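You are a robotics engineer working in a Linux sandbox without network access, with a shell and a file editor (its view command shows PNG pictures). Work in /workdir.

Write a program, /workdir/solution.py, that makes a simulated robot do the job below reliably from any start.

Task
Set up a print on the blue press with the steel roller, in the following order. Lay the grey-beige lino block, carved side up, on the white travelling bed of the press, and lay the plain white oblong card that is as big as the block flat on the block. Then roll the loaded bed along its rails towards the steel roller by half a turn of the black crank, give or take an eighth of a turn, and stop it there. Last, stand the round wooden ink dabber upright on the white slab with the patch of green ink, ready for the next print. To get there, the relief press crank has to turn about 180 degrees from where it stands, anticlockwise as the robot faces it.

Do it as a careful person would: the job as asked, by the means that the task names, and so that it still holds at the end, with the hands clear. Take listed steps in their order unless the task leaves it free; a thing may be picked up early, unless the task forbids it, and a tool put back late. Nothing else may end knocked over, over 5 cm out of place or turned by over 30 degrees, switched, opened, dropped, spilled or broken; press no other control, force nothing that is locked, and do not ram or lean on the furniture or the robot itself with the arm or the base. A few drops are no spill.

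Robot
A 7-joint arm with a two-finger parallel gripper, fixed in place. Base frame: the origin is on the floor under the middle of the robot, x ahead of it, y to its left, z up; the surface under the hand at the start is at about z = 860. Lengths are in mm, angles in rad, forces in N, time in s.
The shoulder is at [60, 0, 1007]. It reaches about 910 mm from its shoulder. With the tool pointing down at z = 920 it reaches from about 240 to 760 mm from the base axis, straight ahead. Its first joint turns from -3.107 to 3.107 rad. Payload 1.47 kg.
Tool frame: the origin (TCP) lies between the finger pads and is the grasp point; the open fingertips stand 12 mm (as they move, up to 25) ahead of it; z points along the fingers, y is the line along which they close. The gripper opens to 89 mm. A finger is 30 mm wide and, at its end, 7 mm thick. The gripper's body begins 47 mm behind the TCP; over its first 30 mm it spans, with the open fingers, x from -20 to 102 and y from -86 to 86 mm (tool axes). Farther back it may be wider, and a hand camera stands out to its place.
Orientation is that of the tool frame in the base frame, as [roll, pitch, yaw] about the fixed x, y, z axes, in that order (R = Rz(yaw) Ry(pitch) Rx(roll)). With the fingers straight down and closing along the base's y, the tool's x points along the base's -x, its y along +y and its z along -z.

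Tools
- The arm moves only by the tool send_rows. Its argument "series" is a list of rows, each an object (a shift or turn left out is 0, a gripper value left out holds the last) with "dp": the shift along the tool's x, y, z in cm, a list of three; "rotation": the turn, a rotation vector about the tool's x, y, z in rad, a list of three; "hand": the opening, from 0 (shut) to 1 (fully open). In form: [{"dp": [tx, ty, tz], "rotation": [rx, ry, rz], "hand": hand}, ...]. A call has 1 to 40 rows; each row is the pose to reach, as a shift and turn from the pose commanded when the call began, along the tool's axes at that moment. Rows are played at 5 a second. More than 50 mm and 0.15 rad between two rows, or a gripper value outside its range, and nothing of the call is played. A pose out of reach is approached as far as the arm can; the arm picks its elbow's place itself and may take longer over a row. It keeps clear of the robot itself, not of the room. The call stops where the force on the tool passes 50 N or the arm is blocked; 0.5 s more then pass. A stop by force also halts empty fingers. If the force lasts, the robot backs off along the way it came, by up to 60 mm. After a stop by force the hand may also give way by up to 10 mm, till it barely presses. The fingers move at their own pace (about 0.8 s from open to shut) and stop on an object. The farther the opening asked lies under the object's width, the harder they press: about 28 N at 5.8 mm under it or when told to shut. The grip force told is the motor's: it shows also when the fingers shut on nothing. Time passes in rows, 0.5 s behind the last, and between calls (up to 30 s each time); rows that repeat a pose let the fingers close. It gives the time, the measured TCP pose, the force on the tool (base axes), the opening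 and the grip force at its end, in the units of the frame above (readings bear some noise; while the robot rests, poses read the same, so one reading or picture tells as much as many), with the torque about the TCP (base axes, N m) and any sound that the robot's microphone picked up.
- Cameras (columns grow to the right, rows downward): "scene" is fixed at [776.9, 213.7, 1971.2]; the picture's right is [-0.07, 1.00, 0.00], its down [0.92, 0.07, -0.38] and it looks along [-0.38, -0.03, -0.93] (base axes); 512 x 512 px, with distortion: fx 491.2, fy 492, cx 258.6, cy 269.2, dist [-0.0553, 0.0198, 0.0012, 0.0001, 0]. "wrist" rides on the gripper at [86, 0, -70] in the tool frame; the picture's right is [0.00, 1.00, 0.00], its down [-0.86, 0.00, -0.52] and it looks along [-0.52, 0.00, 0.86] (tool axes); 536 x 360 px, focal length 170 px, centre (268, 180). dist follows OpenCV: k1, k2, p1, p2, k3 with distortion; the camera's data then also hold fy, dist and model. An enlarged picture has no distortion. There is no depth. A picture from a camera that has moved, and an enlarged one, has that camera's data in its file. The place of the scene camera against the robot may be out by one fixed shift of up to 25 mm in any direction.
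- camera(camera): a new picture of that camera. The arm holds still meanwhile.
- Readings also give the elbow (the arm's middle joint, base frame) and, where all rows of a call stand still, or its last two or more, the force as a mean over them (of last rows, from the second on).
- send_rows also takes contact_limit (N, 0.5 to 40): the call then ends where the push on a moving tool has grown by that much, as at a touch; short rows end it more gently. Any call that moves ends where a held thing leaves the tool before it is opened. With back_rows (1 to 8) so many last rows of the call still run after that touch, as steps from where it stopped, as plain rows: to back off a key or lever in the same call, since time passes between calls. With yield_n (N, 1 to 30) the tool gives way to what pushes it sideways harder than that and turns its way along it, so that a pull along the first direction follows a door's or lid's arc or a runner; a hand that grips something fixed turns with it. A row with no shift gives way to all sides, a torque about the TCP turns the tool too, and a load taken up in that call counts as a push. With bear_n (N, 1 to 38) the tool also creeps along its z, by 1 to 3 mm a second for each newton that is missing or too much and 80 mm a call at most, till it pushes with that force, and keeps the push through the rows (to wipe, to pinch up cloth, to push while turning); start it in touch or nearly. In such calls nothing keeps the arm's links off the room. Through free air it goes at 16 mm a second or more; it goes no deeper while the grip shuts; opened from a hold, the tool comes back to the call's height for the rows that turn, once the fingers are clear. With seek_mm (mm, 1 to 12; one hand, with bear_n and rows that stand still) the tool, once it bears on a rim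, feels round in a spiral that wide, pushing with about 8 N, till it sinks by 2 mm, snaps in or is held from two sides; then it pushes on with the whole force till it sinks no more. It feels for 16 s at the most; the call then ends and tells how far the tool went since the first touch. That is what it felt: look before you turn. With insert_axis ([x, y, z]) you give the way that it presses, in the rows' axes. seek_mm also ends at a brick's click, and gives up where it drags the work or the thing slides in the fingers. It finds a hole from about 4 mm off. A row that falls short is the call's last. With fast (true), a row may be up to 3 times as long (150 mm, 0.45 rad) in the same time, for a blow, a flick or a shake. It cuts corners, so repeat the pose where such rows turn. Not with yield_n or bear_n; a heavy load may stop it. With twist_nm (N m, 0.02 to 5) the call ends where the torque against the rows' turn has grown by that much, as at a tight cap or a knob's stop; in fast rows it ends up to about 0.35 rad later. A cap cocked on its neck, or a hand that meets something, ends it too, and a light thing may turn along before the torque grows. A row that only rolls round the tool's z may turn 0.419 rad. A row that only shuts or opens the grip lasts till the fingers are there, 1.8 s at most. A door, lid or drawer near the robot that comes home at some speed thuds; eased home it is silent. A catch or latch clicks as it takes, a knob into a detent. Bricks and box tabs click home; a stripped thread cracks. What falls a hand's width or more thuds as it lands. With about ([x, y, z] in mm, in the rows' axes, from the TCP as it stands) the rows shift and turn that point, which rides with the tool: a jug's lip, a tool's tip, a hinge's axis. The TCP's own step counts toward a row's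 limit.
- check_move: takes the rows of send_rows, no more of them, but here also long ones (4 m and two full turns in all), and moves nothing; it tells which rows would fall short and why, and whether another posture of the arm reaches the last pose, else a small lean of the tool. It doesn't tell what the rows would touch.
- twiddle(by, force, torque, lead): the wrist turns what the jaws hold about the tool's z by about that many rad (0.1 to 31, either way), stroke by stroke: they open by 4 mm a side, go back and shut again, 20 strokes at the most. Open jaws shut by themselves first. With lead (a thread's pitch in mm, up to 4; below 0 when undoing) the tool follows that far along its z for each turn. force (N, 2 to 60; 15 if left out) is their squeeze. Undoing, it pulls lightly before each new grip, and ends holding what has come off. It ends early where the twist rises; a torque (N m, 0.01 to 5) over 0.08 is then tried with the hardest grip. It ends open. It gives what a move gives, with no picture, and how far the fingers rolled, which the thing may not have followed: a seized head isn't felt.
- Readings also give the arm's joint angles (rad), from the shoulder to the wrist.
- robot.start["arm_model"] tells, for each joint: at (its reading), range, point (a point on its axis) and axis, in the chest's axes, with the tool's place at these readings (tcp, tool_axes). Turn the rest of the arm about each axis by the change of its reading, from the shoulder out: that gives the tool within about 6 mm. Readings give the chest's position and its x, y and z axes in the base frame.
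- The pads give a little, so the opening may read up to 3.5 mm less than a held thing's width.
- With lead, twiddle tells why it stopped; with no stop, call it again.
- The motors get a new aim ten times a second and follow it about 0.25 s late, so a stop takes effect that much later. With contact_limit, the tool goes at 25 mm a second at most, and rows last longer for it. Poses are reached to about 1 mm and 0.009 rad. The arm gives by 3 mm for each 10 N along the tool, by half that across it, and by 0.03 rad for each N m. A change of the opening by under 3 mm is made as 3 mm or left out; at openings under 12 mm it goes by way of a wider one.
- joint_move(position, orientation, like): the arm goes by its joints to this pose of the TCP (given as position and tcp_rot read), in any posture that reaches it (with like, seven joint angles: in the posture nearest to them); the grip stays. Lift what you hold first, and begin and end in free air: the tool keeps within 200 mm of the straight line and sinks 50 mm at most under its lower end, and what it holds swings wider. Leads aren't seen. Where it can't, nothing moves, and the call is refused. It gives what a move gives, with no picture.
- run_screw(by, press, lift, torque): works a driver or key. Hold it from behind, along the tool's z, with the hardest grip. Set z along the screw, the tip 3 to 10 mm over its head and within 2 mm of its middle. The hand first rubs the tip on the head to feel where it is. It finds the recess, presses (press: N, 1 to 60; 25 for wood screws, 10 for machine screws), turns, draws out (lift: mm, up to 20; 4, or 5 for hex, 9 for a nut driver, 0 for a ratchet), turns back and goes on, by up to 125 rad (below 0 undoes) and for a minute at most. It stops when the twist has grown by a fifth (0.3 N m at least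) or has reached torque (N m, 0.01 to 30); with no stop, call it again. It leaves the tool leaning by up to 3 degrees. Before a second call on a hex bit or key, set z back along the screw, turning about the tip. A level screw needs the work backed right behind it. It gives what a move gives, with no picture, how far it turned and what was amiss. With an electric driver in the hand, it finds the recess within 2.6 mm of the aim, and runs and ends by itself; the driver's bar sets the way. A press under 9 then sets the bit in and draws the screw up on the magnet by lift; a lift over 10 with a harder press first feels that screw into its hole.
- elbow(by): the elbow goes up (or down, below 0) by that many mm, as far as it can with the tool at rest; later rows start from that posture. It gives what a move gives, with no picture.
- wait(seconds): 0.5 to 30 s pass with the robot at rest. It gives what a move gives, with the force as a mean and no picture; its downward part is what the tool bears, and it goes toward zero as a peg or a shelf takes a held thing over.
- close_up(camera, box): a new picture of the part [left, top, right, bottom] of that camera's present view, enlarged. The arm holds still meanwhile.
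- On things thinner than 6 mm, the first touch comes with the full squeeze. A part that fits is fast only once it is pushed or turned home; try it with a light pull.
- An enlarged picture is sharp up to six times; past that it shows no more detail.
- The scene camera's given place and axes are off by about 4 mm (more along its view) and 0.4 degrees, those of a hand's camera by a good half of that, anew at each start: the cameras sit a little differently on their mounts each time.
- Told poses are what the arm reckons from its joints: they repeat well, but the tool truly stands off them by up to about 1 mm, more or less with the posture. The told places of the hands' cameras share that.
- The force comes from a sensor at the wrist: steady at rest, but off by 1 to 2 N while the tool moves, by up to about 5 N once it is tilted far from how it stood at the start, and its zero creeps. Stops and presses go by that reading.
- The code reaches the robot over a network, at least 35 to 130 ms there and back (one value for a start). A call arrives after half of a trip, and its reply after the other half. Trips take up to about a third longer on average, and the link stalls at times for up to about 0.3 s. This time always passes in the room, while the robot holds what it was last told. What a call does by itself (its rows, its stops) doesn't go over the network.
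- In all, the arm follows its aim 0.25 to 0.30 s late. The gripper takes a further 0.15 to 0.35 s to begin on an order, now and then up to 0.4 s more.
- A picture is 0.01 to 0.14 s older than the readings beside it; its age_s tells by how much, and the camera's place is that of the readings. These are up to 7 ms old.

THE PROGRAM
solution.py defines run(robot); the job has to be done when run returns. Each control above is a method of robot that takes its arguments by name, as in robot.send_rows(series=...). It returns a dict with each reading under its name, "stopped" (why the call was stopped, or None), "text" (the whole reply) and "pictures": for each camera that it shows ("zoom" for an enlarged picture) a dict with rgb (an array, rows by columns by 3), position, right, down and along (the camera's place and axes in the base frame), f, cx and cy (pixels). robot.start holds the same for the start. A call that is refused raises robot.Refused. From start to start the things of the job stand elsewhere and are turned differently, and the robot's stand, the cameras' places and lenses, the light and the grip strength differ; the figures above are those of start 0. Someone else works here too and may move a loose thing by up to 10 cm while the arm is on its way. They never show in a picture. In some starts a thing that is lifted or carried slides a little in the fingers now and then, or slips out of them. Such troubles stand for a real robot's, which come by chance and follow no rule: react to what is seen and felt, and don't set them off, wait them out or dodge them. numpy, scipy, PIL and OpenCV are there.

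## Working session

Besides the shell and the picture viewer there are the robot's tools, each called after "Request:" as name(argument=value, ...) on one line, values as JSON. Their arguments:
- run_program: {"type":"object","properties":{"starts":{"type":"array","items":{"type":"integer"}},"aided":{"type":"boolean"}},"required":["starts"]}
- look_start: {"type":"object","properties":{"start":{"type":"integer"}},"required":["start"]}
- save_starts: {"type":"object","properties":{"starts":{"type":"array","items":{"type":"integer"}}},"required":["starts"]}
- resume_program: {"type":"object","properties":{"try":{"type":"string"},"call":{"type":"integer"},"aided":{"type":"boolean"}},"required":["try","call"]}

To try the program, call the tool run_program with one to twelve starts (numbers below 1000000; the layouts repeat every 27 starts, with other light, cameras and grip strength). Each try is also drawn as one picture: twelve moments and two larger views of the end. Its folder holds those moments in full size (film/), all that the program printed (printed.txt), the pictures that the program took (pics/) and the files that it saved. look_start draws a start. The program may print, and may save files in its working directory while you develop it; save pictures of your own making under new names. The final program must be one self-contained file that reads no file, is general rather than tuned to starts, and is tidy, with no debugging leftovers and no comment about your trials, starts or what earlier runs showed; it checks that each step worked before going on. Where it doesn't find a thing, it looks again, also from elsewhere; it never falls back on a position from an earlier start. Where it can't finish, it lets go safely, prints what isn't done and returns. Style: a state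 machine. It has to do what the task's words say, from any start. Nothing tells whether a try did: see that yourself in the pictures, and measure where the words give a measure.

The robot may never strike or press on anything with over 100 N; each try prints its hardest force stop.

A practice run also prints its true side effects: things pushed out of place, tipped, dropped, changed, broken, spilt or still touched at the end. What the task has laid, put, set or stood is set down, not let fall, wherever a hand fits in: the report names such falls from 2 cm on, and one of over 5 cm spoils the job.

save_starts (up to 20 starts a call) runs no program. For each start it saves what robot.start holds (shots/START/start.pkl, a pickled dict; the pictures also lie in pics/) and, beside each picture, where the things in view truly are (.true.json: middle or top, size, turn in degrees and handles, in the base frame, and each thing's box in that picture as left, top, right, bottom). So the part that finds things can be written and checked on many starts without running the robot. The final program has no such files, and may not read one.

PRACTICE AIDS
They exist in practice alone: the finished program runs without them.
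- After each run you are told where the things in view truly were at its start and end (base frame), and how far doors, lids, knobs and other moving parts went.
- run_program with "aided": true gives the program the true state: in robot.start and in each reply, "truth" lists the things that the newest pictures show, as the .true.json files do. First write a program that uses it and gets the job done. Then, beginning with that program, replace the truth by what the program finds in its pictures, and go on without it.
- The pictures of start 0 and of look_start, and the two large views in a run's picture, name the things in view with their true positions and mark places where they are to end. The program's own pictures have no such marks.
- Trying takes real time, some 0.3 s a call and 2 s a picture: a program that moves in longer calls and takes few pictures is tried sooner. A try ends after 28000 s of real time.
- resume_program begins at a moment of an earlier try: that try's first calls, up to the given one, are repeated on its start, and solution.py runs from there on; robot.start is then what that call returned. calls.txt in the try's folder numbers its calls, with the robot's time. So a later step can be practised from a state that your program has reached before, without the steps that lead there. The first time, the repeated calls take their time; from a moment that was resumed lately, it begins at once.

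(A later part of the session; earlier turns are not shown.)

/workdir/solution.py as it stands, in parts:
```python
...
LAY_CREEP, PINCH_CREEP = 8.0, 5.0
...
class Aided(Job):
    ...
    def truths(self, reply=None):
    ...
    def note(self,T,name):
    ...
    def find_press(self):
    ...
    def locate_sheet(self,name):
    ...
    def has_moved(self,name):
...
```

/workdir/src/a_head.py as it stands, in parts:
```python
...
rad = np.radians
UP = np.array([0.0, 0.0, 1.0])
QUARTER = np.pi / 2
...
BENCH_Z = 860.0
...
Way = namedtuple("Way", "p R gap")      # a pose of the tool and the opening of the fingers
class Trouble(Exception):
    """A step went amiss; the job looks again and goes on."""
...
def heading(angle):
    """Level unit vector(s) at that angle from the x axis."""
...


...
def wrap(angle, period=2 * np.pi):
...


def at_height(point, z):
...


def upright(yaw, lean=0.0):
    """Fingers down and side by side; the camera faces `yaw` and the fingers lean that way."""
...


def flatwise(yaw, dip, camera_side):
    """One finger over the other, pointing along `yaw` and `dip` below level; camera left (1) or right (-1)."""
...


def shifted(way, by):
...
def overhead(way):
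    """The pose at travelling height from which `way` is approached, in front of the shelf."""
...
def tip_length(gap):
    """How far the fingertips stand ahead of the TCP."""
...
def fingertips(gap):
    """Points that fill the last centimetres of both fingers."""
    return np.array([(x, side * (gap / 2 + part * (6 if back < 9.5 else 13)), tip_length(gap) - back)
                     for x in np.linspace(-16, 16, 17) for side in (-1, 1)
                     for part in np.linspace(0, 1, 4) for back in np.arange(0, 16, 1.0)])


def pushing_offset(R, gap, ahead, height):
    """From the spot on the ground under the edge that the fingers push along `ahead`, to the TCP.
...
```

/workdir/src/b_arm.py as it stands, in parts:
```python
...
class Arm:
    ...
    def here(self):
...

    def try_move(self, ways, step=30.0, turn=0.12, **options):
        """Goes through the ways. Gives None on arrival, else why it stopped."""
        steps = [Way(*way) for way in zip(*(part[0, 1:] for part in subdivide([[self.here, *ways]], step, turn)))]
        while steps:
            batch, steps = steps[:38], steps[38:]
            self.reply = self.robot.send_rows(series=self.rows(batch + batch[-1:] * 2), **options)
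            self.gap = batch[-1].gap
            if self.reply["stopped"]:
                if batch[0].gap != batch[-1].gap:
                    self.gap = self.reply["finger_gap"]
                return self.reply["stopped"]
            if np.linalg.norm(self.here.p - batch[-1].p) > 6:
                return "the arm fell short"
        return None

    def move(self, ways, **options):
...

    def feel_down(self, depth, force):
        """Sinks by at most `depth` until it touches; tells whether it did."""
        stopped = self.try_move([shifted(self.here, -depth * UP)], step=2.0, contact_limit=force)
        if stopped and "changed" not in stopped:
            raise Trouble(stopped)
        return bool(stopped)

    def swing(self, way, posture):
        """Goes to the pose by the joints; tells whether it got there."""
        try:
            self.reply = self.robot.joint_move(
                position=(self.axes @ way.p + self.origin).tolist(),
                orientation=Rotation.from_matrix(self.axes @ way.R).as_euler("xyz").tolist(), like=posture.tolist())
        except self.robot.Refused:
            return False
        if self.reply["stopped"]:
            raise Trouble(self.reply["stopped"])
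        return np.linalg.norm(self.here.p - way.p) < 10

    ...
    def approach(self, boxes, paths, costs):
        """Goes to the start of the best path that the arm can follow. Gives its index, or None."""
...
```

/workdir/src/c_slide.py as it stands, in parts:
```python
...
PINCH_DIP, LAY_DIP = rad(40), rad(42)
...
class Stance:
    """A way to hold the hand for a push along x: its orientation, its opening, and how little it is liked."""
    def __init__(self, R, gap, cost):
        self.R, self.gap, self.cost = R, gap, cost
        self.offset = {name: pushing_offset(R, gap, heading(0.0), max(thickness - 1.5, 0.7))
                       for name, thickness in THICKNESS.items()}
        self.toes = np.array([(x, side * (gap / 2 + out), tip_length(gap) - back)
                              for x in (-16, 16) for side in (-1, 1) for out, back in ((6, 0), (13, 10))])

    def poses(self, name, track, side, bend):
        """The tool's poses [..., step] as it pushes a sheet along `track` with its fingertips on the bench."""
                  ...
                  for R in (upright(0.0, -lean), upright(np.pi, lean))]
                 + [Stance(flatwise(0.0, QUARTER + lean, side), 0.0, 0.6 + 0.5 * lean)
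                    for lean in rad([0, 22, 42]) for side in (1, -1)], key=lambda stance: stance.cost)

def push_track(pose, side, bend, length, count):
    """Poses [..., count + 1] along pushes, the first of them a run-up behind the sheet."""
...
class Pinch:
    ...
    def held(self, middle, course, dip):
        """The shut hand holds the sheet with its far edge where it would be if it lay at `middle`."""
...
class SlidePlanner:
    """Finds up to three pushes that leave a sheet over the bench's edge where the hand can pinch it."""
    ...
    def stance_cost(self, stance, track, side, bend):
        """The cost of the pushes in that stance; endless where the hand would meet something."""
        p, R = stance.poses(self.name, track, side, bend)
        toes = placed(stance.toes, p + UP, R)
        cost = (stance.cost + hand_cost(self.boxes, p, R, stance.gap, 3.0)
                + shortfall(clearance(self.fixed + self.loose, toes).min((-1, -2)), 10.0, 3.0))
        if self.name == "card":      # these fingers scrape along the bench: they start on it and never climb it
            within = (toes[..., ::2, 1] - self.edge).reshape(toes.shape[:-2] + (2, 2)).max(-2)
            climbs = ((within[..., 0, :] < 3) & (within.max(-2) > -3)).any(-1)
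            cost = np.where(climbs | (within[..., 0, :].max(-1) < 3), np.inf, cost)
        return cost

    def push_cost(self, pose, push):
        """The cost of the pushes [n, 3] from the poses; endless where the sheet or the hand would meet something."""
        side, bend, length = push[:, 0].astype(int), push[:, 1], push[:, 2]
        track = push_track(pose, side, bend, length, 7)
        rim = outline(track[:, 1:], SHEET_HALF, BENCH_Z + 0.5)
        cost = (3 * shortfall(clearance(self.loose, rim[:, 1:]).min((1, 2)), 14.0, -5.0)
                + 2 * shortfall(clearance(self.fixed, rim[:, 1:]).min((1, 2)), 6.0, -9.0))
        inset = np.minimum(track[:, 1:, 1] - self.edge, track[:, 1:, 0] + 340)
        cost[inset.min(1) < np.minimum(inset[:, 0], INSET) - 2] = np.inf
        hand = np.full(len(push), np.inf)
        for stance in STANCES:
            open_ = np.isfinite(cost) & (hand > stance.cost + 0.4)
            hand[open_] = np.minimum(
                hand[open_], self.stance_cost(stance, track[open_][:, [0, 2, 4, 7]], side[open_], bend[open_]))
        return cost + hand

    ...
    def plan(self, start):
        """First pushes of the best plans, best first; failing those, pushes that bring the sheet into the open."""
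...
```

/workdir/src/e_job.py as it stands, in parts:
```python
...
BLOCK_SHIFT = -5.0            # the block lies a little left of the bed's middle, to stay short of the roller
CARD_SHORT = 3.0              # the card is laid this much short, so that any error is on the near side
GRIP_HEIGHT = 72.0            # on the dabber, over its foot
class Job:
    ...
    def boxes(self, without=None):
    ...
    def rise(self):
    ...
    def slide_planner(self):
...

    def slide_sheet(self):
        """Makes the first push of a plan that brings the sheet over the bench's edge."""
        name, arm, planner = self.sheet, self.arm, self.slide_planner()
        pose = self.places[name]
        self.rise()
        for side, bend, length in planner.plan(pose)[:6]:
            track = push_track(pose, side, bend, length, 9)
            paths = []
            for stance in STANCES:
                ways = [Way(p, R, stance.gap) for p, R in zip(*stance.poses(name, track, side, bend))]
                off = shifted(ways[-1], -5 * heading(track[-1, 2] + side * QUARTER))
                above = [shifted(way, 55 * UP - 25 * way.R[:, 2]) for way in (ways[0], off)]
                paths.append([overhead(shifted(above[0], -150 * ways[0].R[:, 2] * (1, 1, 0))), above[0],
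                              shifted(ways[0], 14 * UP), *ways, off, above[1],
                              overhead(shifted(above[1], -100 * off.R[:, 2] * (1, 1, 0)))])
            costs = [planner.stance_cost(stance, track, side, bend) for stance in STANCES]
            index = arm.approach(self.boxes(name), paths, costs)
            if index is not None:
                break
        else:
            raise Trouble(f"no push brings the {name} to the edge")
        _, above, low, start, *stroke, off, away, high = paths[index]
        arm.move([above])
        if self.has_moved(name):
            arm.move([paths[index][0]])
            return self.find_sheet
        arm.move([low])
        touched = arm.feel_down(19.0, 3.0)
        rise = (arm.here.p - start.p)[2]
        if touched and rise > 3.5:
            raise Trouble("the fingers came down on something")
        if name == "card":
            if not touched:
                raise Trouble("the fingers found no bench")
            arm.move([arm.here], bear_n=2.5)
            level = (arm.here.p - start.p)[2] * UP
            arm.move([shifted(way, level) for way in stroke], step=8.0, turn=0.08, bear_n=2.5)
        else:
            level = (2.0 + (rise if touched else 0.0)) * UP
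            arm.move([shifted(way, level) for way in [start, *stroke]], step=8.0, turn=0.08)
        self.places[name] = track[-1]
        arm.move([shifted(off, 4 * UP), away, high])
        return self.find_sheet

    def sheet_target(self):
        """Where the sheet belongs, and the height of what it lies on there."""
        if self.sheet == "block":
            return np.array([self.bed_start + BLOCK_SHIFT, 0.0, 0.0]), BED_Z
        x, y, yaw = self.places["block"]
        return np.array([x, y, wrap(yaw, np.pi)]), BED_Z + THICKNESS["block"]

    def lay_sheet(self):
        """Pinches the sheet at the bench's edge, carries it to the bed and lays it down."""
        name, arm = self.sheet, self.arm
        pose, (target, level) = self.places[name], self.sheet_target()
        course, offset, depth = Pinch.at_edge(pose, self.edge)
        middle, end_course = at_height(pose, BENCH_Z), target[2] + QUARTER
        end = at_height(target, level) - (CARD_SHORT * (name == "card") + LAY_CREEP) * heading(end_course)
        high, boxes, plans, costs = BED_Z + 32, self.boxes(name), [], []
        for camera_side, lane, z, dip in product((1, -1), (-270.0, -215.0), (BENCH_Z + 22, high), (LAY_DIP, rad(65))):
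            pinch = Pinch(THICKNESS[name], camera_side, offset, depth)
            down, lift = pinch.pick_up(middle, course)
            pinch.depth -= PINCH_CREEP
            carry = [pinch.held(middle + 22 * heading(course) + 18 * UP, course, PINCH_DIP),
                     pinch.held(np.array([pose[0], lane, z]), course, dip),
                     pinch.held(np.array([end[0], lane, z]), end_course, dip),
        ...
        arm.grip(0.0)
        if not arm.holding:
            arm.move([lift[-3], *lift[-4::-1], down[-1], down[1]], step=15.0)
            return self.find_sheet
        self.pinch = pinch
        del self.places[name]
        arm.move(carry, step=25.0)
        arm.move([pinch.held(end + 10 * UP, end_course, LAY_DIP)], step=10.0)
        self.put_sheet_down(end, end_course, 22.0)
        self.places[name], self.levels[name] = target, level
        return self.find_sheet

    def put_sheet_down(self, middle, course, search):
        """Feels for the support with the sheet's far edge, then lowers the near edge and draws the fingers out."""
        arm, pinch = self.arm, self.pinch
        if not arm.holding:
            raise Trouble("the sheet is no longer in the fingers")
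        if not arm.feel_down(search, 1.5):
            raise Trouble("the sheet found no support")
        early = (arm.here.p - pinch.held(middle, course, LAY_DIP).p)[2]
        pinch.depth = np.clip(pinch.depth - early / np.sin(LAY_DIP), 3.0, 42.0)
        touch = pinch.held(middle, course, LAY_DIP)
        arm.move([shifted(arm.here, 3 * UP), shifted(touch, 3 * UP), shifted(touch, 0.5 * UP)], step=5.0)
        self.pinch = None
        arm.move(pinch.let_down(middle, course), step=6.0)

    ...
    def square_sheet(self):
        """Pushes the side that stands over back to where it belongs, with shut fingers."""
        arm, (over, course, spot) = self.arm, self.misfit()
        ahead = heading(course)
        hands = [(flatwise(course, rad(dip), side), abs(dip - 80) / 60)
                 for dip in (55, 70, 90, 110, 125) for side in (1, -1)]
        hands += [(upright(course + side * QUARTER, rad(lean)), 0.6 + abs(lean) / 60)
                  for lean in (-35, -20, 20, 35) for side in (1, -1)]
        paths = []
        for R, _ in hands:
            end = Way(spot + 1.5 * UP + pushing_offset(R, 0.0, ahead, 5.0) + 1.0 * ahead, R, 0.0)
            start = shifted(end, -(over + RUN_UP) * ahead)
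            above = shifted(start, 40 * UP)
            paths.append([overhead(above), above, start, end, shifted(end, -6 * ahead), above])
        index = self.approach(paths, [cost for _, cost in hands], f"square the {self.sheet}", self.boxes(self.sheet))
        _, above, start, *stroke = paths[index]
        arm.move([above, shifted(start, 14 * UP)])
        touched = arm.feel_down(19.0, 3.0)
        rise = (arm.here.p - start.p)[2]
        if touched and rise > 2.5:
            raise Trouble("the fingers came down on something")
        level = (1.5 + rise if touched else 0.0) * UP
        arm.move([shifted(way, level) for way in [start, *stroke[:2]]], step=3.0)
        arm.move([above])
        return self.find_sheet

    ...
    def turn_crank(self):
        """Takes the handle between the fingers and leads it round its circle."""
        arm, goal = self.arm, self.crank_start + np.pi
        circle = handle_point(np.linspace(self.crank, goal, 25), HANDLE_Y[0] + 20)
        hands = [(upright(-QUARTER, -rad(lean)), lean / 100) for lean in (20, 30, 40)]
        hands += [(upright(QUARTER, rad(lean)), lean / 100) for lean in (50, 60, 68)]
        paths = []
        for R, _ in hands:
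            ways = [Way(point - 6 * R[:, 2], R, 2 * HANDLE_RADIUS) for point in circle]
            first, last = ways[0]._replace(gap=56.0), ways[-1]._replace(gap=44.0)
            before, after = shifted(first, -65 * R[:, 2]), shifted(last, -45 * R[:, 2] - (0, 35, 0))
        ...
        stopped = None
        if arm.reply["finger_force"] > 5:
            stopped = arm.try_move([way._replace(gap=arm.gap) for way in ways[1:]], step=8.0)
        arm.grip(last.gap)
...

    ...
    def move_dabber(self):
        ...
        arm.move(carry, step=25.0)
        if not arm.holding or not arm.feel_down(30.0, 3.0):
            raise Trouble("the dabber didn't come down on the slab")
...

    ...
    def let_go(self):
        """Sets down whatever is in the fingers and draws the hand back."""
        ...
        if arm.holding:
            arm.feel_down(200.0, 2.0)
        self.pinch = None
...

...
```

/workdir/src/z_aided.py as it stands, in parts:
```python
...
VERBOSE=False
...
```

Request:
run_program(starts=[4], aided=true)

```text
start 4: the program crashed; ended at 6 s after 5 calls; force stops 0; side effects: none; picture: runs/014_start4/film.png
truly, at the start (base frame, mm): lino block middle [356.0, 360.0, 863.0], turned -93.0 degrees; relief press bed top top [197.0, 620.0, 946.0], turned 0.0 degrees; printing card middle [230.0, 330.0, 860.0], turned 1.0 degrees; relief press crank middle [360.0, 612.0, 984.0], turned to 0.0 degrees (shut 0.0, open 667.0); ink dabber middle [136.0, 464.0, 907.0], turned -116.0 degrees; ink slab middle [584.0, 386.0, 864.0], turned 179.0 degrees
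truly, at the end (base frame, mm): lino block middle [356.0, 360.0, 863.0], turned -93.0 degrees; relief press bed top top [197.0, 620.0, 946.0], turned 0.0 degrees; printing card middle [230.0, 330.0, 860.0], turned 1.0 degrees; relief press crank middle [360.0, 612.0, 984.0], turned to 0.0 degrees (shut 0.0, open 667.0); ink dabber middle [136.0, 464.0, 907.0], turned -116.0 degrees; ink slab middle [584.0, 386.0, 864.0], turned 179.0 degrees; relief press bed middle [197.0, 620.0, 940.0], slid to 0.0 (shut 0.0, open 326.0); ink pot middle [209.0, 747.0, 1447.0], turned 18.0 degrees; ink pot middle [280.0, 745.0, 1447.0], turned -11.0 degrees; tenth drying rack leaf middle [-230.0, 643.0, 1065.0], turned to -0.0 degrees (shut 0.0, open 40.0)
truly, parts that move: relief press crank turns from 0 (shut) to 667 (open) degrees: 0 at the start, 0 to 0 on the way, 0 at the end; relief press bed slides from 0 (shut) to 326 (open) mm: 0 at the start, 0 to 0 on the way, 0 at the end; lino drawer slides from 0 (shut) to 416 (open) mm: 0 at the start, 0 to 0 on the way, 0 at the end; tenth drying rack leaf turns from 0 (shut) to 40 (open) degrees: -0 at the start, -0 to -0 on the way, -0 at the end
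shoulder [-299.8 -619.9 1007. ]
  see block [  -4. -260.] 87.0 z [860.0, 866.0] tilt 0 
  see card [-130. -290.] 1.0 z [860.0, 861.0] tilt 0 
  see slab [ 224. -234.] -1.0 z [860.0, 868.0] tilt 0 
  see dabber [-224. -156.] 64.0 z [860.0, 955.0] tilt 0 
   move t=6 [-164.   -67.7 1148.6] err [-1.   0.3  0.3] f [-0.1 -0.6  0.6] gap 88.8 None 
Traceback (most recent call last):
  File "solution.py", line 1103, in run
    try: j.run()
         ~~~~~^^
  File "solution.py", line 691, in run
    state = state()
  File "solution.py", line 1069, in find_press
    self.look(np.array([-163,0,946.]),200); self.look(np.array([0,-270,860.]),400)
    ~~~~~~~~~^^^^^^^^^^^^^^^^^^^^^^^^^^^^^
  File "solution.py", line 1031, in look
    return self.view(point, reach)
           ~~~~~~~~~^^^^^^^^^^^^^^
  File "solution.py", line 1054, in view
    self.pics.append(dict(pic=r['pictures']['wrist'],truth=T,origin=self.arm.origin,axes=self.arm.axes,here=tuple(self.arm.here),gap=r['finger_gap'],step=self.step,point=point))
                                                                                                                                     ~^^^^^^^^^^^^^^
KeyError: 'finger_gap'
```

```bash
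cd /workdir/src && wc -l *.py; sed -i "s/gap=r\['finger_gap'\]/gap=self.arm.reply['finger_gap']/" z_aided.py; cat > ../tmp/build.sh <<'EOF'
#!/bin/bash
# build.sh aided|aidedv
cd /workdir/src
cat a_head.py b_arm.py c_slide.py e_job.py f_look.py z_aided.py > ../solution.py
[ "$1" = v ] && sed -i 's/^VERBOSE=False/VERBOSE=True/' ../solution.py
python -c "exec(open('../solution.py').read())"
EOF
chmod +x ../tmp/build.sh; ../tmp/build.sh v
```

```text
  245 a_head.py
  205 b_arm.py
  210 c_slide.py
  359 e_job.py
   17 f_look.py
   68 z_aided.py
 1104 total
```

Request:
run_program(starts=[4], aided=true)

```text
start 4: the program ran to its end; ended at 340 s after 176 calls; force stops 0; side effects: none; picture: runs/015_start4/film.png
truly, at the start (base frame, mm): lino block middle [356.0, 360.0, 863.0], turned -93.0 degrees; relief press bed top top [197.0, 620.0, 946.0], turned 0.0 degrees; printing card middle [230.0, 330.0, 860.0], turned 1.0 degrees; relief press crank middle [360.0, 612.0, 984.0], turned to 0.0 degrees (shut 0.0, open 667.0); ink dabber middle [136.0, 464.0, 907.0], turned -116.0 degrees; ink slab middle [584.0, 386.0, 864.0], turned 179.0 degrees
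truly, at the end (base frame, mm): lino block middle [279.0, 613.0, 949.0], turned 179.0 degrees; relief press bed top top [284.0, 620.0, 946.0], turned 0.0 degrees; printing card middle [278.0, 614.0, 953.0], turned -1.0 degrees; relief press crank middle [360.0, 612.0, 976.0], turned to 178.3 degrees (shut 0.0, open 667.0); ink dabber middle [607.0, 376.0, 915.0], turned -121.0 degrees; ink slab middle [607.0, 377.0, 864.0], turned -167.0 degrees; flower press screw middle [890.0, 480.0, 1033.0], turned to 0.0 degrees (shut 0.0, open 1440.0); cosmos blossom middle [830.0, 320.0, 862.0], turned 90.0 degrees; flower press platen middle [890.0, 480.0, 926.0], slid to 0.0 (shut 0.0, open 33.0); cosmos blossom middle [900.0, 320.0, 862.0], turned 90.0 degrees
truly, parts that move: relief press crank turns from 0 (shut) to 667 (open) degrees: 0 at the start, 0 to 178.3 on the way, 178.3 at the end; relief press bed slides from 0 (shut) to 326 (open) mm: 0 at the start, 0 to 87.1 on the way, 87.1 at the end; lino drawer slides from 0 (shut) to 416 (open) mm: 0 at the start, 0 to 0 on the way, 0 at the end; tenth drying rack leaf turns from 0 (shut) to 40 (open) degrees: -0 at the start, -0 to -0 on the way, -0 at the end; card drawer slides from 0 (shut) to 416 (open) mm: 0 at the start, 0 to 0 on the way, 0 at the end; flower press platen slides from 0 (shut) to 33 (open) mm: 0 at the start, 0 to 0 on the way, 0 at the end; flower press screw turns from 0 (shut) to 1440 (open) degrees: 0 at the start, 0 to 0 on the way, 0 at the end; ninth drying rack leaf turns from 0 (shut) to 40 (open) degrees: -0 at the start, -0 to -0 on the way, -0 at the end
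6] err [1.1 0.5 0.6] f [-0.3 -1.   1.2] gap 43.7 None 
-> find_crank (step 2, t=286) 
   move t=292 [ -99.4 -128.5 1148. ] err [ 0.6 -0.5 -0.3] f [ 0.  -0.8  0.8] gap 88.8 None 
  crank 178.3 (array([-76.,   0.,   0.]), np.float64(946.0))
  see block [-81.  -7.] -1.0 z [946.0, 952.0] tilt 0 off [21.  0.] 0.0
  see card [-82.  -6.] -1.0 z [952.0, 953.0] tilt 0 off [21.  0.] 0.0
-> find_dabber (step 3, t=292) 
   move t=298 [ 225.  -301.8 1069.4] err [ 1.   0.2 -0.9] f [ 0.2 -0.5  0.5] gap 88.8 None 
  see slab [ 247. -243.] 13.0 z [860.0, 868.0] tilt 0 off [23. -9.] 14.0
   move t=300 [ 224.7 -301.9 1141.3] err [-0.3 -0.1  1.3] f [ 0.2 -0.6  0.4] gap 88.8 None 
   move t=304 [-222.8 -224.6 1082.8] err [ 1.2 -0.6  0.5] f [-0.2 -0.3  0.8] gap 88.8 None 
  see dabber [-224. -156.] 64.0 z [860.0, 955.0] tilt 0 off [0. 0.] 0.0
-> move_dabber (step 3, t=304) 
   move t=305 [-223.4 -224.3 1140. ] err [-0.6  0.3  0. ] f [-0.1 -0.7  0.4] gap 88.8 None 
   approach 6/42 q [ 1.4 -0.2  0.1  1.9 -0.1  1.4  0.8] 
   move t=310 [-233.1 -163.7 1016.5] err [-0.3 -0.3  0.7] f [-0.3 -0.6  0.5] gap 59.9 None 
  see dabber [-224. -156.] 64.0 z [860.0, 955.0] tilt 0 off [0. 0.] 0.0
   move t=312 [-223.8 -156.4  932. ] err [ 0.2 -0.4  0. ] f [ 0.1 -0.2  0.5] gap 59.9 None 
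   grip (0.0,) 26.3 26.2 
   move t=320 [ 247.1 -243.2  954.7] err [ 0.1 -0.2  0.7] f [ 0.2 -0.2 -0.1] gap 26.3 None 
   move t=323 [ 247.  -243.7  938.8] err [-0.1 -0.5 14.1] f [0.3 0.  0.6] gap 26.3 stopped in row 11: the force on the tool changed by as much as was asked; the commanded pose now lies on the row's line, as far along as the tool got 
   move t=324 [ 247.1 -243.6  939.8] err [0.1 0.1 0.2] f [ 0.2 -0.4  0. ] gap 26.3 None 
   grip (60.0,) 59.9 0.1 
   move t=330 [ 236.4 -249.6 1139.7] err [-1.2 -0.1 -0.3] f [ 0.2 -0.4  0.5] gap 59.9 None 
-> find_dabber (step 3, t=330) 
   move t=334 [ 246.5 -310.6 1070.2] err [-0.5  0.4 -0.1] f [ 0.1 -0.6  0.5] gap 88.8 None 
  see slab [ 247. -243.] 13.0 z [860.0, 868.0] tilt 0 off [0. 0.] 0.0
   move t=336 [ 247.  -310.7 1140.2] err [ 0.5 -0.1  0.2] f [ 0.  -0.6  0.7] gap 88.8 None 
   move t=338 [ 246.9 -311.5 1082.7] err [-0.1 -0.5  0.4] f [ 0.1 -0.4  0.5] gap 88.8 None 
  see dabber [ 247. -244.] 59.0 z [868.0, 963.0] tilt 0 off [ 0. -1.] 46.0
-> finish (step 4, t=338) 
   move t=340 [ 247.3 -310.9 1139.7] err [ 0.4  0.6 -0.3] f [ 0.2 -0.5  0.5] gap 88.8 None 
Done: the block and the card lie on the bed, the crank is turned and the dabber stands on the ink.
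```

```bash
cd /workdir; grep -v 'None $' runs/015_start4/printed.txt | cut -c1-150 | head -60; grep -B6 -A3 'grip (21' runs/015_start4/printed.txt | cut -c1-170
```

```text
shoulder [-299.8 -619.9 1007. ]
  see block [  -4. -260.] 87.0 z [860.0, 866.0] tilt 0 
  see card [-130. -290.] 1.0 z [860.0, 861.0] tilt 0 
  see slab [ 224. -234.] -1.0 z [860.0, 868.0] tilt 0 
  see dabber [-224. -156.] 64.0 z [860.0, 955.0] tilt 0 
  see block [  -4. -260.] 87.0 z [860.0, 866.0] tilt 0 off [0. 0.] 0.0
-> slide_sheet (step 0, t=14) 
   approach None/14 q [ 0.7 -0.3  0.   1.9  0.2  1.4 -0.9] 
   approach 11/14 q [ 1.2  0.4 -0.7  1.1  0.5  2.   2.3] 
  see block [  -4. -260.] 87.0 z [860.0, 866.0] tilt 0 off [0. 0.] 0.0
   move t=28 [ -53.9 -244.3  886.1] err [ 0.6 -0.4  5.9] f [ 0.1 -0.6  1.6] gap 0.0 stopped in row 9: the force on the tool changed by as much as was 
  see block [  -4. -260.] 87.0 z [860.0, 866.0] tilt 0 off [-165.7  105. ] 58.7
-> slide_sheet (step 0, t=47) 
   approach None/14 q [ 0.5  0.  -0.2  1.5  0.2  1.5 -1.3] 
   approach 11/14 q [ 1.1  0.4 -0.6  1.1  0.5  2.   2.3] 
  see block [  -4. -260.] 87.0 z [860.0, 866.0] tilt 0 off [0. 0.] 0.0
   move t=62 [ -55.  -243.5  884.1] err [-0.2  1.1  4. ] f [ 0.  -0.6  1.4] gap 0.0 stopped in row 10: the force on the tool changed by as much as was
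  see block [ 132. -334.] 42.0 z [860.0, 866.0] tilt 0 off [-29.7  31. ] 13.7
-> slide_sheet (step 0, t=80) 
   approach 8/14 q [ 0.8  0.2 -0.1  1.3  0.   1.7 -0. ] 
  see block [ 132. -334.] 42.0 z [860.0, 866.0] tilt 0 off [0. 0.] 0.0
   move t=93 [ 101.1 -280.6  884.2] err [0.1 0.  4.6] f [-0.3 -0.5  0.9] gap 0.0 stopped in row 10: the force on the tool changed by as much as was as
  see block [ 154. -369.] 30.0 z [860.0, 866.0] tilt 0 off [-1.6 -2.8] -0.5
-> lay_sheet (step 0, t=104) 
   approach 9/16 q [ 0.2  0.3 -0.2  1.3  0.8  1.9 -0.4] 
  see block [ 154. -369.] 30.0 z [860.0, 866.0] tilt 0 off [0. 0.] 0.0
   grip (0.0,) 5.6 26.8 
   move t=130 [-192.8  -25.  1007.2] err [ 0.1  0.5 12.9] f [-0.8 -1.7  1.1] gap 5.6 stopped in row 7: the force on the tool changed by as much as was
  see block [-168.   -7.] -1.0 z [946.0, 952.0] tilt 0 off [ 0. -7.] -1.0
-> check_sheet (step 0, t=143) 
  see card [-130. -290.] 1.0 z [860.0, 861.0] tilt 0 off [0. 0.] 0.0
-> slide_sheet (step 1, t=148) 
   approach 1/14 q [ 1.1 -0.1  0.   1.7  0.   1.6 -0.4] 
  see card [-130. -290.] 1.0 z [860.0, 861.0] tilt 0 off [0. 0.] 0.0
   move t=158 [-143.9 -219.8  884.6] err [0.1 0.3 5.1] f [ 0.2 -0.5  0.8] gap 35.6 stopped in row 10: the force on the tool changed by as much as was 
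  see card [-111. -363.] 23.0 z [860.0, 861.0] tilt 0 off [3. 2.] -0.1
-> lay_sheet (step 1, t=171) 
   approach 9/16 q [ 0.7 -0.8 -0.4  2.4  0.6  1.5 -0. ] 
  see card [-111. -363.] 23.0 z [860.0, 861.0] tilt 0 off [0. 0.] 0.0
   grip (0.0,) 0.8 24.2 
   move t=194 [-193.8  -36.3 1010.5] err [-0.8  0.2 13.1] f [-0.8 -1.7  1.8] gap 0.8 stopped in row 7: the force on the tool changed by as much as was
  see card [-169.  -16.] -2.0 z [952.0, 953.0] tilt 0 off [-1. -9.] -1.0
  see block [-168.   -7.] -1.0 z [946.0, 952.0] tilt 0 off [0. 0.] 0.0
-> check_sheet (step 1, t=208) 
-> square_sheet (step 1, t=208) 
   approach 2/18 q [ 1.2 -0.3  0.   2.   0.1  1.2 -1.9] 
   move t=216 [-167.4  -83.9  970.4] err [ 0.2 -0.5  3.5] f [ 0.  -0.9  1.6] gap 0.0 stopped in row 11: the force on the tool changed by as much as wa
  see card [-169.   -6.] -1.0 z [952.0, 953.0] tilt 0 off [ 0. 10.] 1.0
  see block [-168.   -7.] -1.0 z [946.0, 952.0] tilt 0 off [0. 0.] 0.0
-> check_sheet (step 1, t=228) 
-> find_crank (step 2, t=228) 
  crank 0.0 (array([-163.,    0.,    0.]), np.float64(946.0))
  see block [-168.   -7.] -1.0 z [946.0, 952.0] tilt 0 off [0. 0.] 0.0
  see card [-169.   -6.] -1.0 z [952.0, 953.0] tilt 0 off [0. 0.] 0.0
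-> turn_crank (step 2, t=231) 
   approach 1/6 q [ 0.8 -0.2  0.   1.9  0.4  1.1  2.3] 
   grip (21.0,) 23.2 16.9 
   move t=250 [ -59.6 -157.5  911.2] err [-59.6   0.5  11. ] f [-9.  -0.6  1.1] gap 22.4 the arm fell short 
   grip (44.0,) 43.7 0.0 
   move t=256 [   7.9 -247.2 1146.2] err [ 7.9 -1.7  6.2] f [-0.7 -1.4  1.1] gap 43.7 the arm fell short 
  crank 0.0 (array([-163.,    0.,    0.]), np.float64(946.0))
  see block [-168.   -7.] -1.0 z [946.0, 952.0] tilt 0 off [0. 0.] 0.0
  see card [-169.   -6.] -1.0 z [952.0, 953.0] tilt 0 off [0. 0.] 0.0
-> turn_crank (step 2, t=231) 
   approach 1/6 q [ 0.8 -0.2  0.   1.9  0.4  1.1  2.3] 
   move t=238 [   0.  -158.5 1070.4] err [-0.  -0.5  0.2] f [-0.1 -0.9  1.1] gap 55.7 None 
   grip (21.0,) 23.2 16.9 
   move t=250 [ -59.6 -157.5  911.2] err [-59.6   0.5  11. ] f [-9.  -0.6  1.1] gap 22.4 the arm fell short 
   grip (44.0,) 43.7 0.0 
   move t=256 [   7.9 -247.2 1146.2] err [ 7.9 -1.7  6.2] f [-0.7 -1.4  1.1] gap 43.7 the arm fell short 
--
  crank 135.8 (array([-97.,   0.,   0.]), np.float64(946.0))
  see block [-102.   -7.] -1.0 z [946.0, 952.0] tilt 0 off [66.  0.] 0.0
  see card [-103.   -6.] -1.0 z [952.0, 953.0] tilt 0 off [66.  0.] 0.0
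-> turn_crank (step 2, t=263) 
   approach 1/6 q [ 0.9 -0.3  0.   2.   0.4  1.   2.4] 
   move t=272 [ -59.3 -156.2  924.8] err [-0.   1.8  0.5] f [-0.4 -1.4  1.2] gap 55.7 None 
   grip (21.0,) 22.4 16.4 
   move t=281 [  -2.9 -156.8  897.9] err [-2.9  1.2 -2.3] f [-3.1  2.   1.1] gap 23.2 None 
   grip (44.0,) 43.7 0.0 
   move t=286 [   1.1 -245.  1140.6] err [1.1 0.5 0.6] f [-0.3 -1.   1.2] gap 43.7 None 
```

View /workdir/runs/015_start4/film.png

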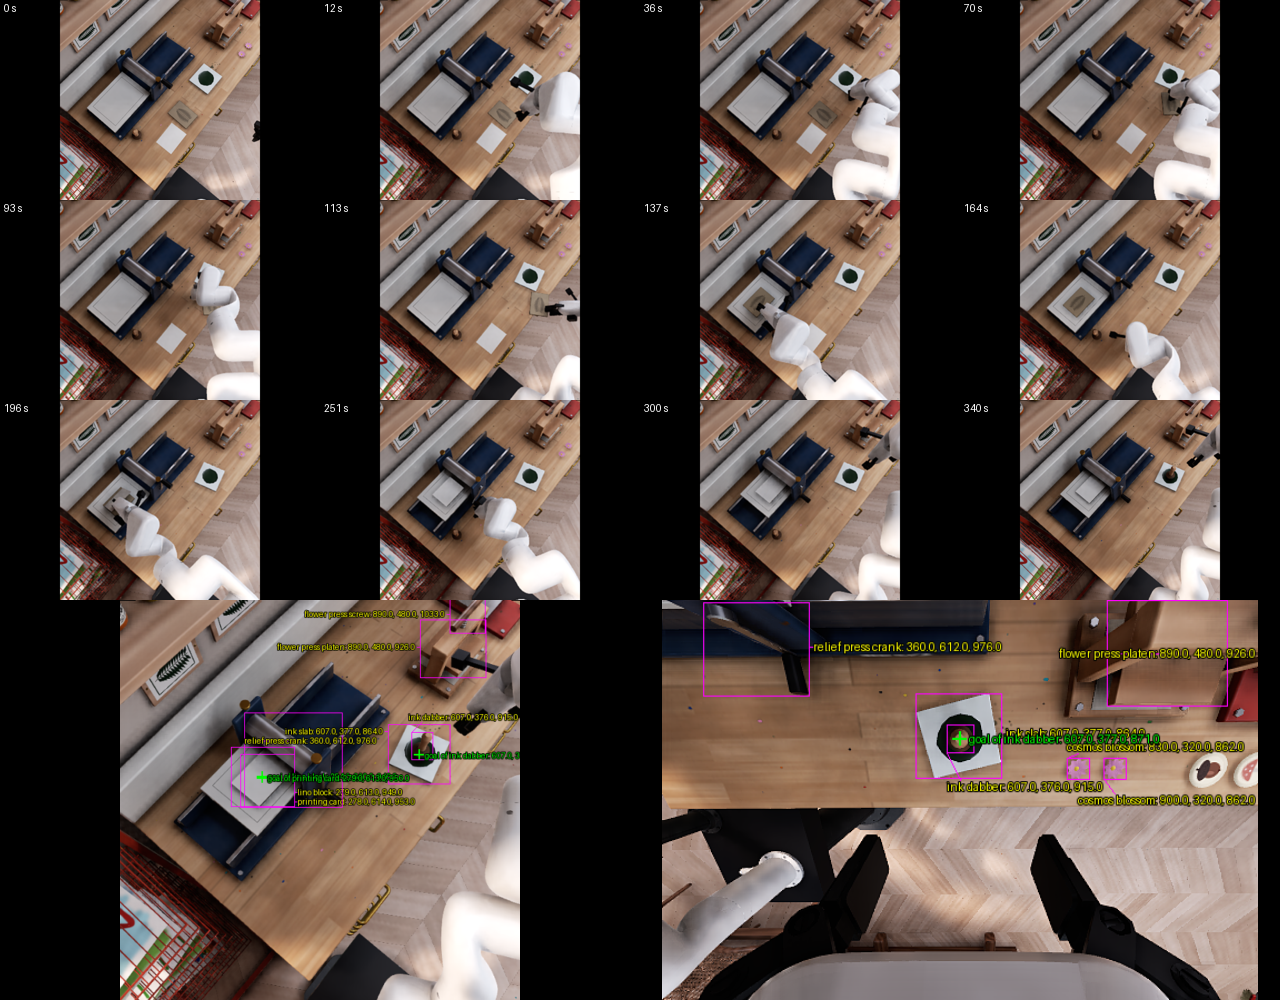

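```bash
cd /workdir; sed -n 10,42p runs/015_start4/printed.txt | cut -c1-130; ls runs/015_start4/film; sed -n 10,22p runs/015_start4/calls.txt | cut -c1-200; python - <<'EOF'
import cv2,glob
fs=sorted(glob.glob('/workdir/runs/015_start4/film/*'))
import numpy as np
ims=[cv2.imread(f) for f in fs[1:5]]; print([i.shape for i in ims])
cv2.imwrite('/workdir/tmp/a.png',np.hstack([cv2.resize(i[120:400,230:512],None,fx=1.7,fy=1.7) for i in ims]))
EOF
```

```text
  see block [  -4. -260.] 87.0 z [860.0, 866.0] tilt 0 off [0. 0.] 0.0
-> slide_sheet (step 0, t=14) 
   move t=16 [  -4.3 -327.6 1140.6] err [0.1 1.  0.6] f [ 0.2 -0.6  0.3] gap 88.8 None 
   approach None/14 q [ 0.7 -0.3  0.   1.9  0.2  1.4 -0.9] 
   approach 11/14 q [ 1.2  0.4 -0.7  1.1  0.5  2.   2.3] 
   move t=24 [ -45.9 -245.   963.1] err [-0.3 -0.2  0.1] f [ 0.1 -0.5  0.5] gap 0.0 None 
  see block [  -4. -260.] 87.0 z [860.0, 866.0] tilt 0 off [0. 0.] 0.0
   move t=26 [ -54.5 -243.9  899.2] err [0.5 0.4 0.4] f [ 0.  -0.5  0.8] gap 0.0 None 
   move t=28 [ -53.9 -244.3  886.1] err [ 0.6 -0.4  5.9] f [ 0.1 -0.6  1.6] gap 0.0 stopped in row 9: the force on the tool change
   move t=36 [ 152.7 -320.4  887.4] err [-0.2  0.8 -0.7] f [-0.3 -0.9  0.9] gap 0.0 None 
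   move t=40 [ 171.9 -358.1 1140. ] err [-0.8 -0.1  0. ] f [ 0.  -1.1  1.2] gap 0.0 None 
   move t=47 [ 162.4 -433.3 1062.4] err [ 0.7 -0.3  0.1] f [-0.3 -0.8  0.6] gap 88.8 None 
  see block [  -4. -260.] 87.0 z [860.0, 866.0] tilt 0 off [-165.7  105. ] 58.7
-> slide_sheet (step 0, t=47) 
   move t=49 [ 162.1 -433.9 1140.5] err [-0.3 -0.6  0.5] f [-0.1 -0.6  0.4] gap 88.8 None 
   approach None/14 q [ 0.5  0.  -0.2  1.5  0.2  1.5 -1.3] 
   approach 11/14 q [ 1.1  0.4 -0.6  1.1  0.5  2.   2.3] 
   move t=57 [ -45.7 -245.1  961.8] err [-0.1 -0.3 -1.2] f [ 0.3 -0.3  0.7] gap 0.0 None 
  see block [  -4. -260.] 87.0 z [860.0, 866.0] tilt 0 off [0. 0.] 0.0
   move t=59 [ -54.8 -244.6  899.1] err [ 0.2 -0.3  0.3] f [ 0.2 -0.5  0.9] gap 0.0 None 
   move t=62 [ -55.  -243.5  884.1] err [-0.2  1.1  4. ] f [ 0.  -0.6  1.4] gap 0.0 stopped in row 10: the force on the tool chang
   move t=70 [ 152.5 -320.7  889.9] err [-0.4  0.5  3.8] f [-3.2  1.6  7.4] gap 0.0 None 
   move t=73 [ 171.5 -359.5 1137.4] err [-1.2 -1.5 -2.6] f [-0.1 -0.7  0.9] gap 0.0 None 
   move t=80 [ 161.  -432.4 1062.7] err [-0.7  0.6  0.4] f [-0.2 -0.5  0.5] gap 88.8 None 
  see block [ 132. -334.] 42.0 z [860.0, 866.0] tilt 0 off [-29.7  31. ] 13.7
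-> slide_sheet (step 0, t=80) 
   move t=82 [ 160.4 -433.4 1139.6] err [-0.6 -1.  -0.4] f [-0.2 -0.5  0.4] gap 88.8 None 
   approach 8/14 q [ 0.8  0.2 -0.1  1.3  0.   1.7 -0. ] 
   move t=89 [ 100.8 -280.5  964.1] err [-0.7  0.2 -0.3] f [-0.1 -0.5  0.5] gap 0.0 None 
  see block [ 132. -334.] 42.0 z [860.0, 866.0] tilt 0 off [0. 0.] 0.0
   move t=91 [ 101.  -280.6  898.6] err [-0.5  0.1  0.2] f [0.1 0.  0.2] gap 0.0 None 
   move t=93 [ 101.1 -280.6  884.2] err [0.1 0.  4.6] f [-0.3 -0.5  0.9] gap 0.0 stopped in row 10: the force on the tool changed 
   move t=96 [ 141.8 -315.2  885.9] err [ 0.9  0.5 -0.3] f [-0.1 -0.2  0.4] gap 0.0 None 
00_0s.png
01_12s.png
02_36s.png
03_70s.png
04_93s.png
05_113s.png
06_137s.png
07_164s.png
08_196s.png
09_251s.png
10_300s.png
11_340s.png
10 11.6 s send_rows
11 12.6 s joint_move
12 12.8 s check_move
13 14.5 s send_rows
14 14.7 s camera
15 16.4 s send_rows
16 21.1 s joint_move
17 21.2 s check_move
18 23.8 s send_rows
19 23.9 s camera
20 25.6 s send_rows
21 28.1 s send_rows
22 36.3 s send_rows
[(400, 640, 3), (400, 640, 3), (400, 640, 3), (400, 640, 3)]
```

View /workdir/tmp/a.png

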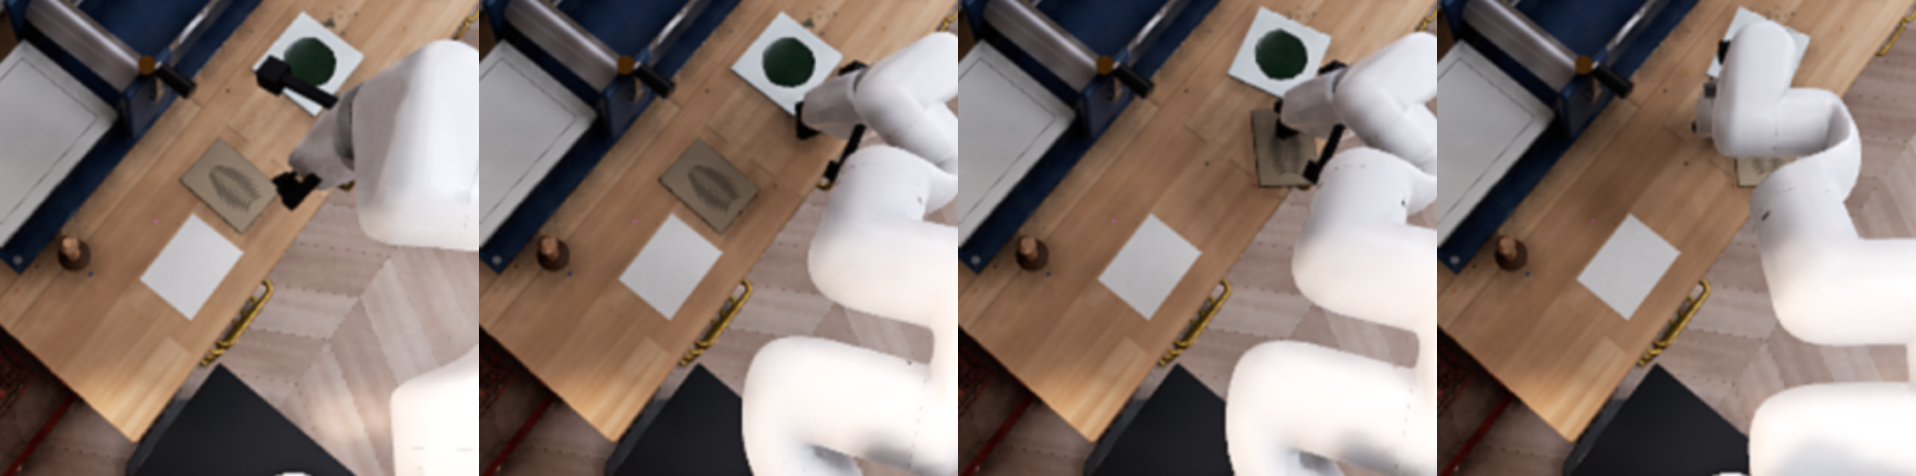

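```bash
cd /workdir/src && python - <<'EOF'
s=open('a_head.py').read()
s=s.replace('''side * (gap / 2 + part * (6 if back < 9.5 else 13)), tip_length(gap) - back)''','''side * (gap / 2 + part * np.interp(back, (0, 10), (6, 13))), tip_length(gap) - back)''')
open('a_head.py','w').write(s)

s=open('b_arm.py').read()
s=s.replace('''            if np.linalg.norm(self.here.p - batch[-1].p) > 6:
''','''            if "out of reach" in self.reply["text"] or np.linalg.norm(self.here.p - batch[-1].p) > slack:
''').replace("def try_move(self, ways, step=30.0, turn=0.12, **options):","def try_move(self, ways, step=30.0, turn=0.12, slack=8.0, **options):")
a=s.index("    def feel_down"); b=s.index("    def swing(self")
s=s[:a]+'''    def feel_down(self, expected, beyond, force):
        """Sinks until it touches, at most `beyond` under the expected height of the TCP; tells whether it did."""
        while True:
            start = self.here
            stopped = self.try_move([start._replace(p=at_height(start.p, expected - beyond))],
                                    step=2.0, contact_limit=force)
            if stopped and "changed" not in stopped:
                raise Trouble(stopped)
            z = self.here.p[2]
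            if not stopped or z < expected + 2.5 or z > start.p[2] - 1.5:      # an early touch is felt twice
                return bool(stopped)

    def scrape(self, ways, free_force):
        """Goes along the ways bearing lightly on the surface; `free_force` is the reading in free air."""
        press = {"bear_n": float(max(1.0, free_force + 2.5)), "insert_axis": (-self.here.R[2]).tolist()}
        self.move([self.here], **press)
        level = (self.here.p - ways[0].p)[2] * UP
        self.move([shifted(way, level) for way in ways[1:]], step=8.0, turn=0.08, **press)

'''+s[b:]
open('b_arm.py','w').write(s)

s=open('c_slide.py').read()
s=s.replace('''pushing_offset(R, gap, heading(0.0), max(thickness - 1.5, 0.7))''','''pushing_offset(R, gap, heading(0.0), thickness)''')
s=s.replace('''                 + [Stance(flatwise(0.0, QUARTER + lean, side), 0.0, 0.6 + 0.5 * lean)
                    for lean in rad([0, 22, 42]) for side in (1, -1)], key=lambda stance: stance.cost)''','''                 + [Stance(flatwise(0.0, QUARTER, side), 0.0, 0.8) for side in (1, -1)],
                 key=lambda stance: stance.cost)''')
a=s.index('        if self.name == "card":'); b=s.index("    def push_cost")
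s=s[:a]+'''        within = (toes[..., ::2, 1] - self.edge).reshape(toes.shape[:-2] + (2, 2)).max(-2)
        climbs = ((within[..., 0, :] < 3) & (within.max(-2) > -3)).any(-1)
        return np.where(climbs | (within[..., 0, :].max(-1) < 3), np.inf, cost)    # the fingers scrape on the bench

'''+s[b:]
open('c_slide.py','w').write(s)

s=open('e_job.py').read()
a=s.index("    def slide_sheet"); b=s.index("    def sheet_target")
s=s[:a]+'''    def slide_sheet(self):
        """Makes the first push of a plan that brings the sheet over the bench's edge."""
        name, arm, planner = self.sheet, self.arm, self.slide_planner()
        self.rise()
        for side, bend, length in planner.plan(self.places[name])[:6]:
            track, paths, costs = push_track(self.places[name], side, bend, length, 9), [], []
            for stance, lane in product(STANCES, (0.0, -310.0)):      # straight from above, or in under the crank
                ways = [Way(p, R, stance.gap) for p, R in zip(*stance.poses(name, track, side, bend))]
                off = shifted(ways[-1], 3 * UP - 5 * heading(track[-1, 2] + side * QUARTER))
                above, away = (shifted(way, 25 * UP - 35 * way.R[:, 2]) for way in (ways[0], off))
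                entry, leave = (shifted(way, (0, min(lane - way.p[1], 0), 0)) for way in (above, away))
                paths.append([overhead(entry), entry, above, *ways, off, away, leave, overhead(leave)])
                costs.append(planner.stance_cost(stance, track, side, bend) + 0.1 * bool(lane))
            index = arm.approach(self.boxes(name), paths, costs)
            if index is not None:
                break
        else:
            raise Trouble(f"no push brings the {name} to the edge")
        path = paths[index]
        stroke = path[3:-4]
        arm.move(path[1:3])
        if self.has_moved(name):
            arm.move(path[1::-1])
            return self.find_sheet
        arm.move([shifted(stroke[0], 12 * UP)])
        free_force = arm.reply["ft_force"][2]
        if not arm.feel_down(stroke[0].p[2], 5.0, 3.0) or arm.here.p[2] > stroke[0].p[2] + 3.5:
            arm.move(path[2::-1])
            raise Trouble("the fingers didn't come down on the bench")
        arm.scrape(stroke, free_force)
        self.places[name] = track[-1]
        arm.move(path[-4:])
        return self.find_sheet

'''+s[b:]
s=s.replace("(CARD_SHORT * (name == \"card\") + LAY_CREEP) * heading","CARD_SHORT * (name == \"card\") * heading").replace("CARD_SHORT = 3.0","CARD_SHORT = 2.5")
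s=s.replace("self.put_sheet_down(end, end_course, 22.0)","self.put_sheet_down(end, end_course)").replace("def put_sheet_down(self, middle, course, search)","def put_sheet_down(self, middle, course)")
s=s.replace('''        if not arm.feel_down(search, 1.5):
            raise Trouble("the sheet found no support")
        early = (arm.here.p - pinch.held(middle, course, LAY_DIP).p)[2]
''','''        expected = pinch.held(middle, course, LAY_DIP).p[2]
        if not arm.feel_down(expected, 12.0, 1.5):
            raise Trouble("the sheet found no support")
        early = arm.here.p[2] - expected
''')
s=s.replace("for dip in (55, 70, 90, 110, 125) for side in (1, -1)]","for dip in (68, 80, 92) for side in (1, -1)]\n        hands += [(upright(course + np.pi, rad(lean)), 0.4 + lean / 60) for lean in (20, 35)]")
s=s.replace("touched = arm.feel_down(19.0, 3.0)","touched = arm.feel_down(start.p[2] - 1.5, 4.0, 3.0)")
s=s.replace("arm.feel_down(30.0, 3.0)","arm.feel_down(put.p[2], 14.0, 3.0)").replace("arm.feel_down(200.0, 2.0)","arm.feel_down(BENCH_Z + 10, 0.0, 2.0)")
s=s.replace("np.linspace(self.crank, goal, 25)","np.linspace(self.crank, goal, 31)").replace("for way in ways[1:]], step=8.0)","for way in ways[1:]], step=12.0, slack=20.0)")
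open('e_job.py','w').write(s)
EOF
../tmp/build.sh v; cat >> ../solution.py <<'EOF'
ALL=list(STANCES)
def run(robot):
    global STANCES,VERBOSE
    VERBOSE=False
    j=Aided(robot); j.find_press()
    tests=[('block',48,1,1e-6,30),('block',35,0,1/150,50),('block',35,2,-1/150,50),('block',0,3,1/100,40),('block',20,1,-1/100,30),('block','C',0,1e-6,30),
           ('card',48,3,1e-6,20),('card',35,2,1/150,50),('card',0,1,1/100,40),('card',20,3,-1/100,40),('card','C',0,1e-6,30),]
    for name,lean,side,bend,L in tests:
        j.step=0 if name=='block' else 1
        j.locate_sheet(name); j.places[name][2]=wrap(j.places[name][2],np.pi)
        if lean==48 and name=='block': side=3
        STANCES=[s for s in ALL if (s.gap==0 if lean=='C' else abs(s.cost-0.5*rad(lean))<1e-6)]
        SlidePlanner.plan=lambda self,p:[(side,bend,L)]
        print('TEST',name,lean,side,bend*L,L)
        try: j.slide_sheet()
        except Trouble as e: print(e); j.let_go()
        j.note(j.truths(),name)
EOF
```

```text
(no output)
```

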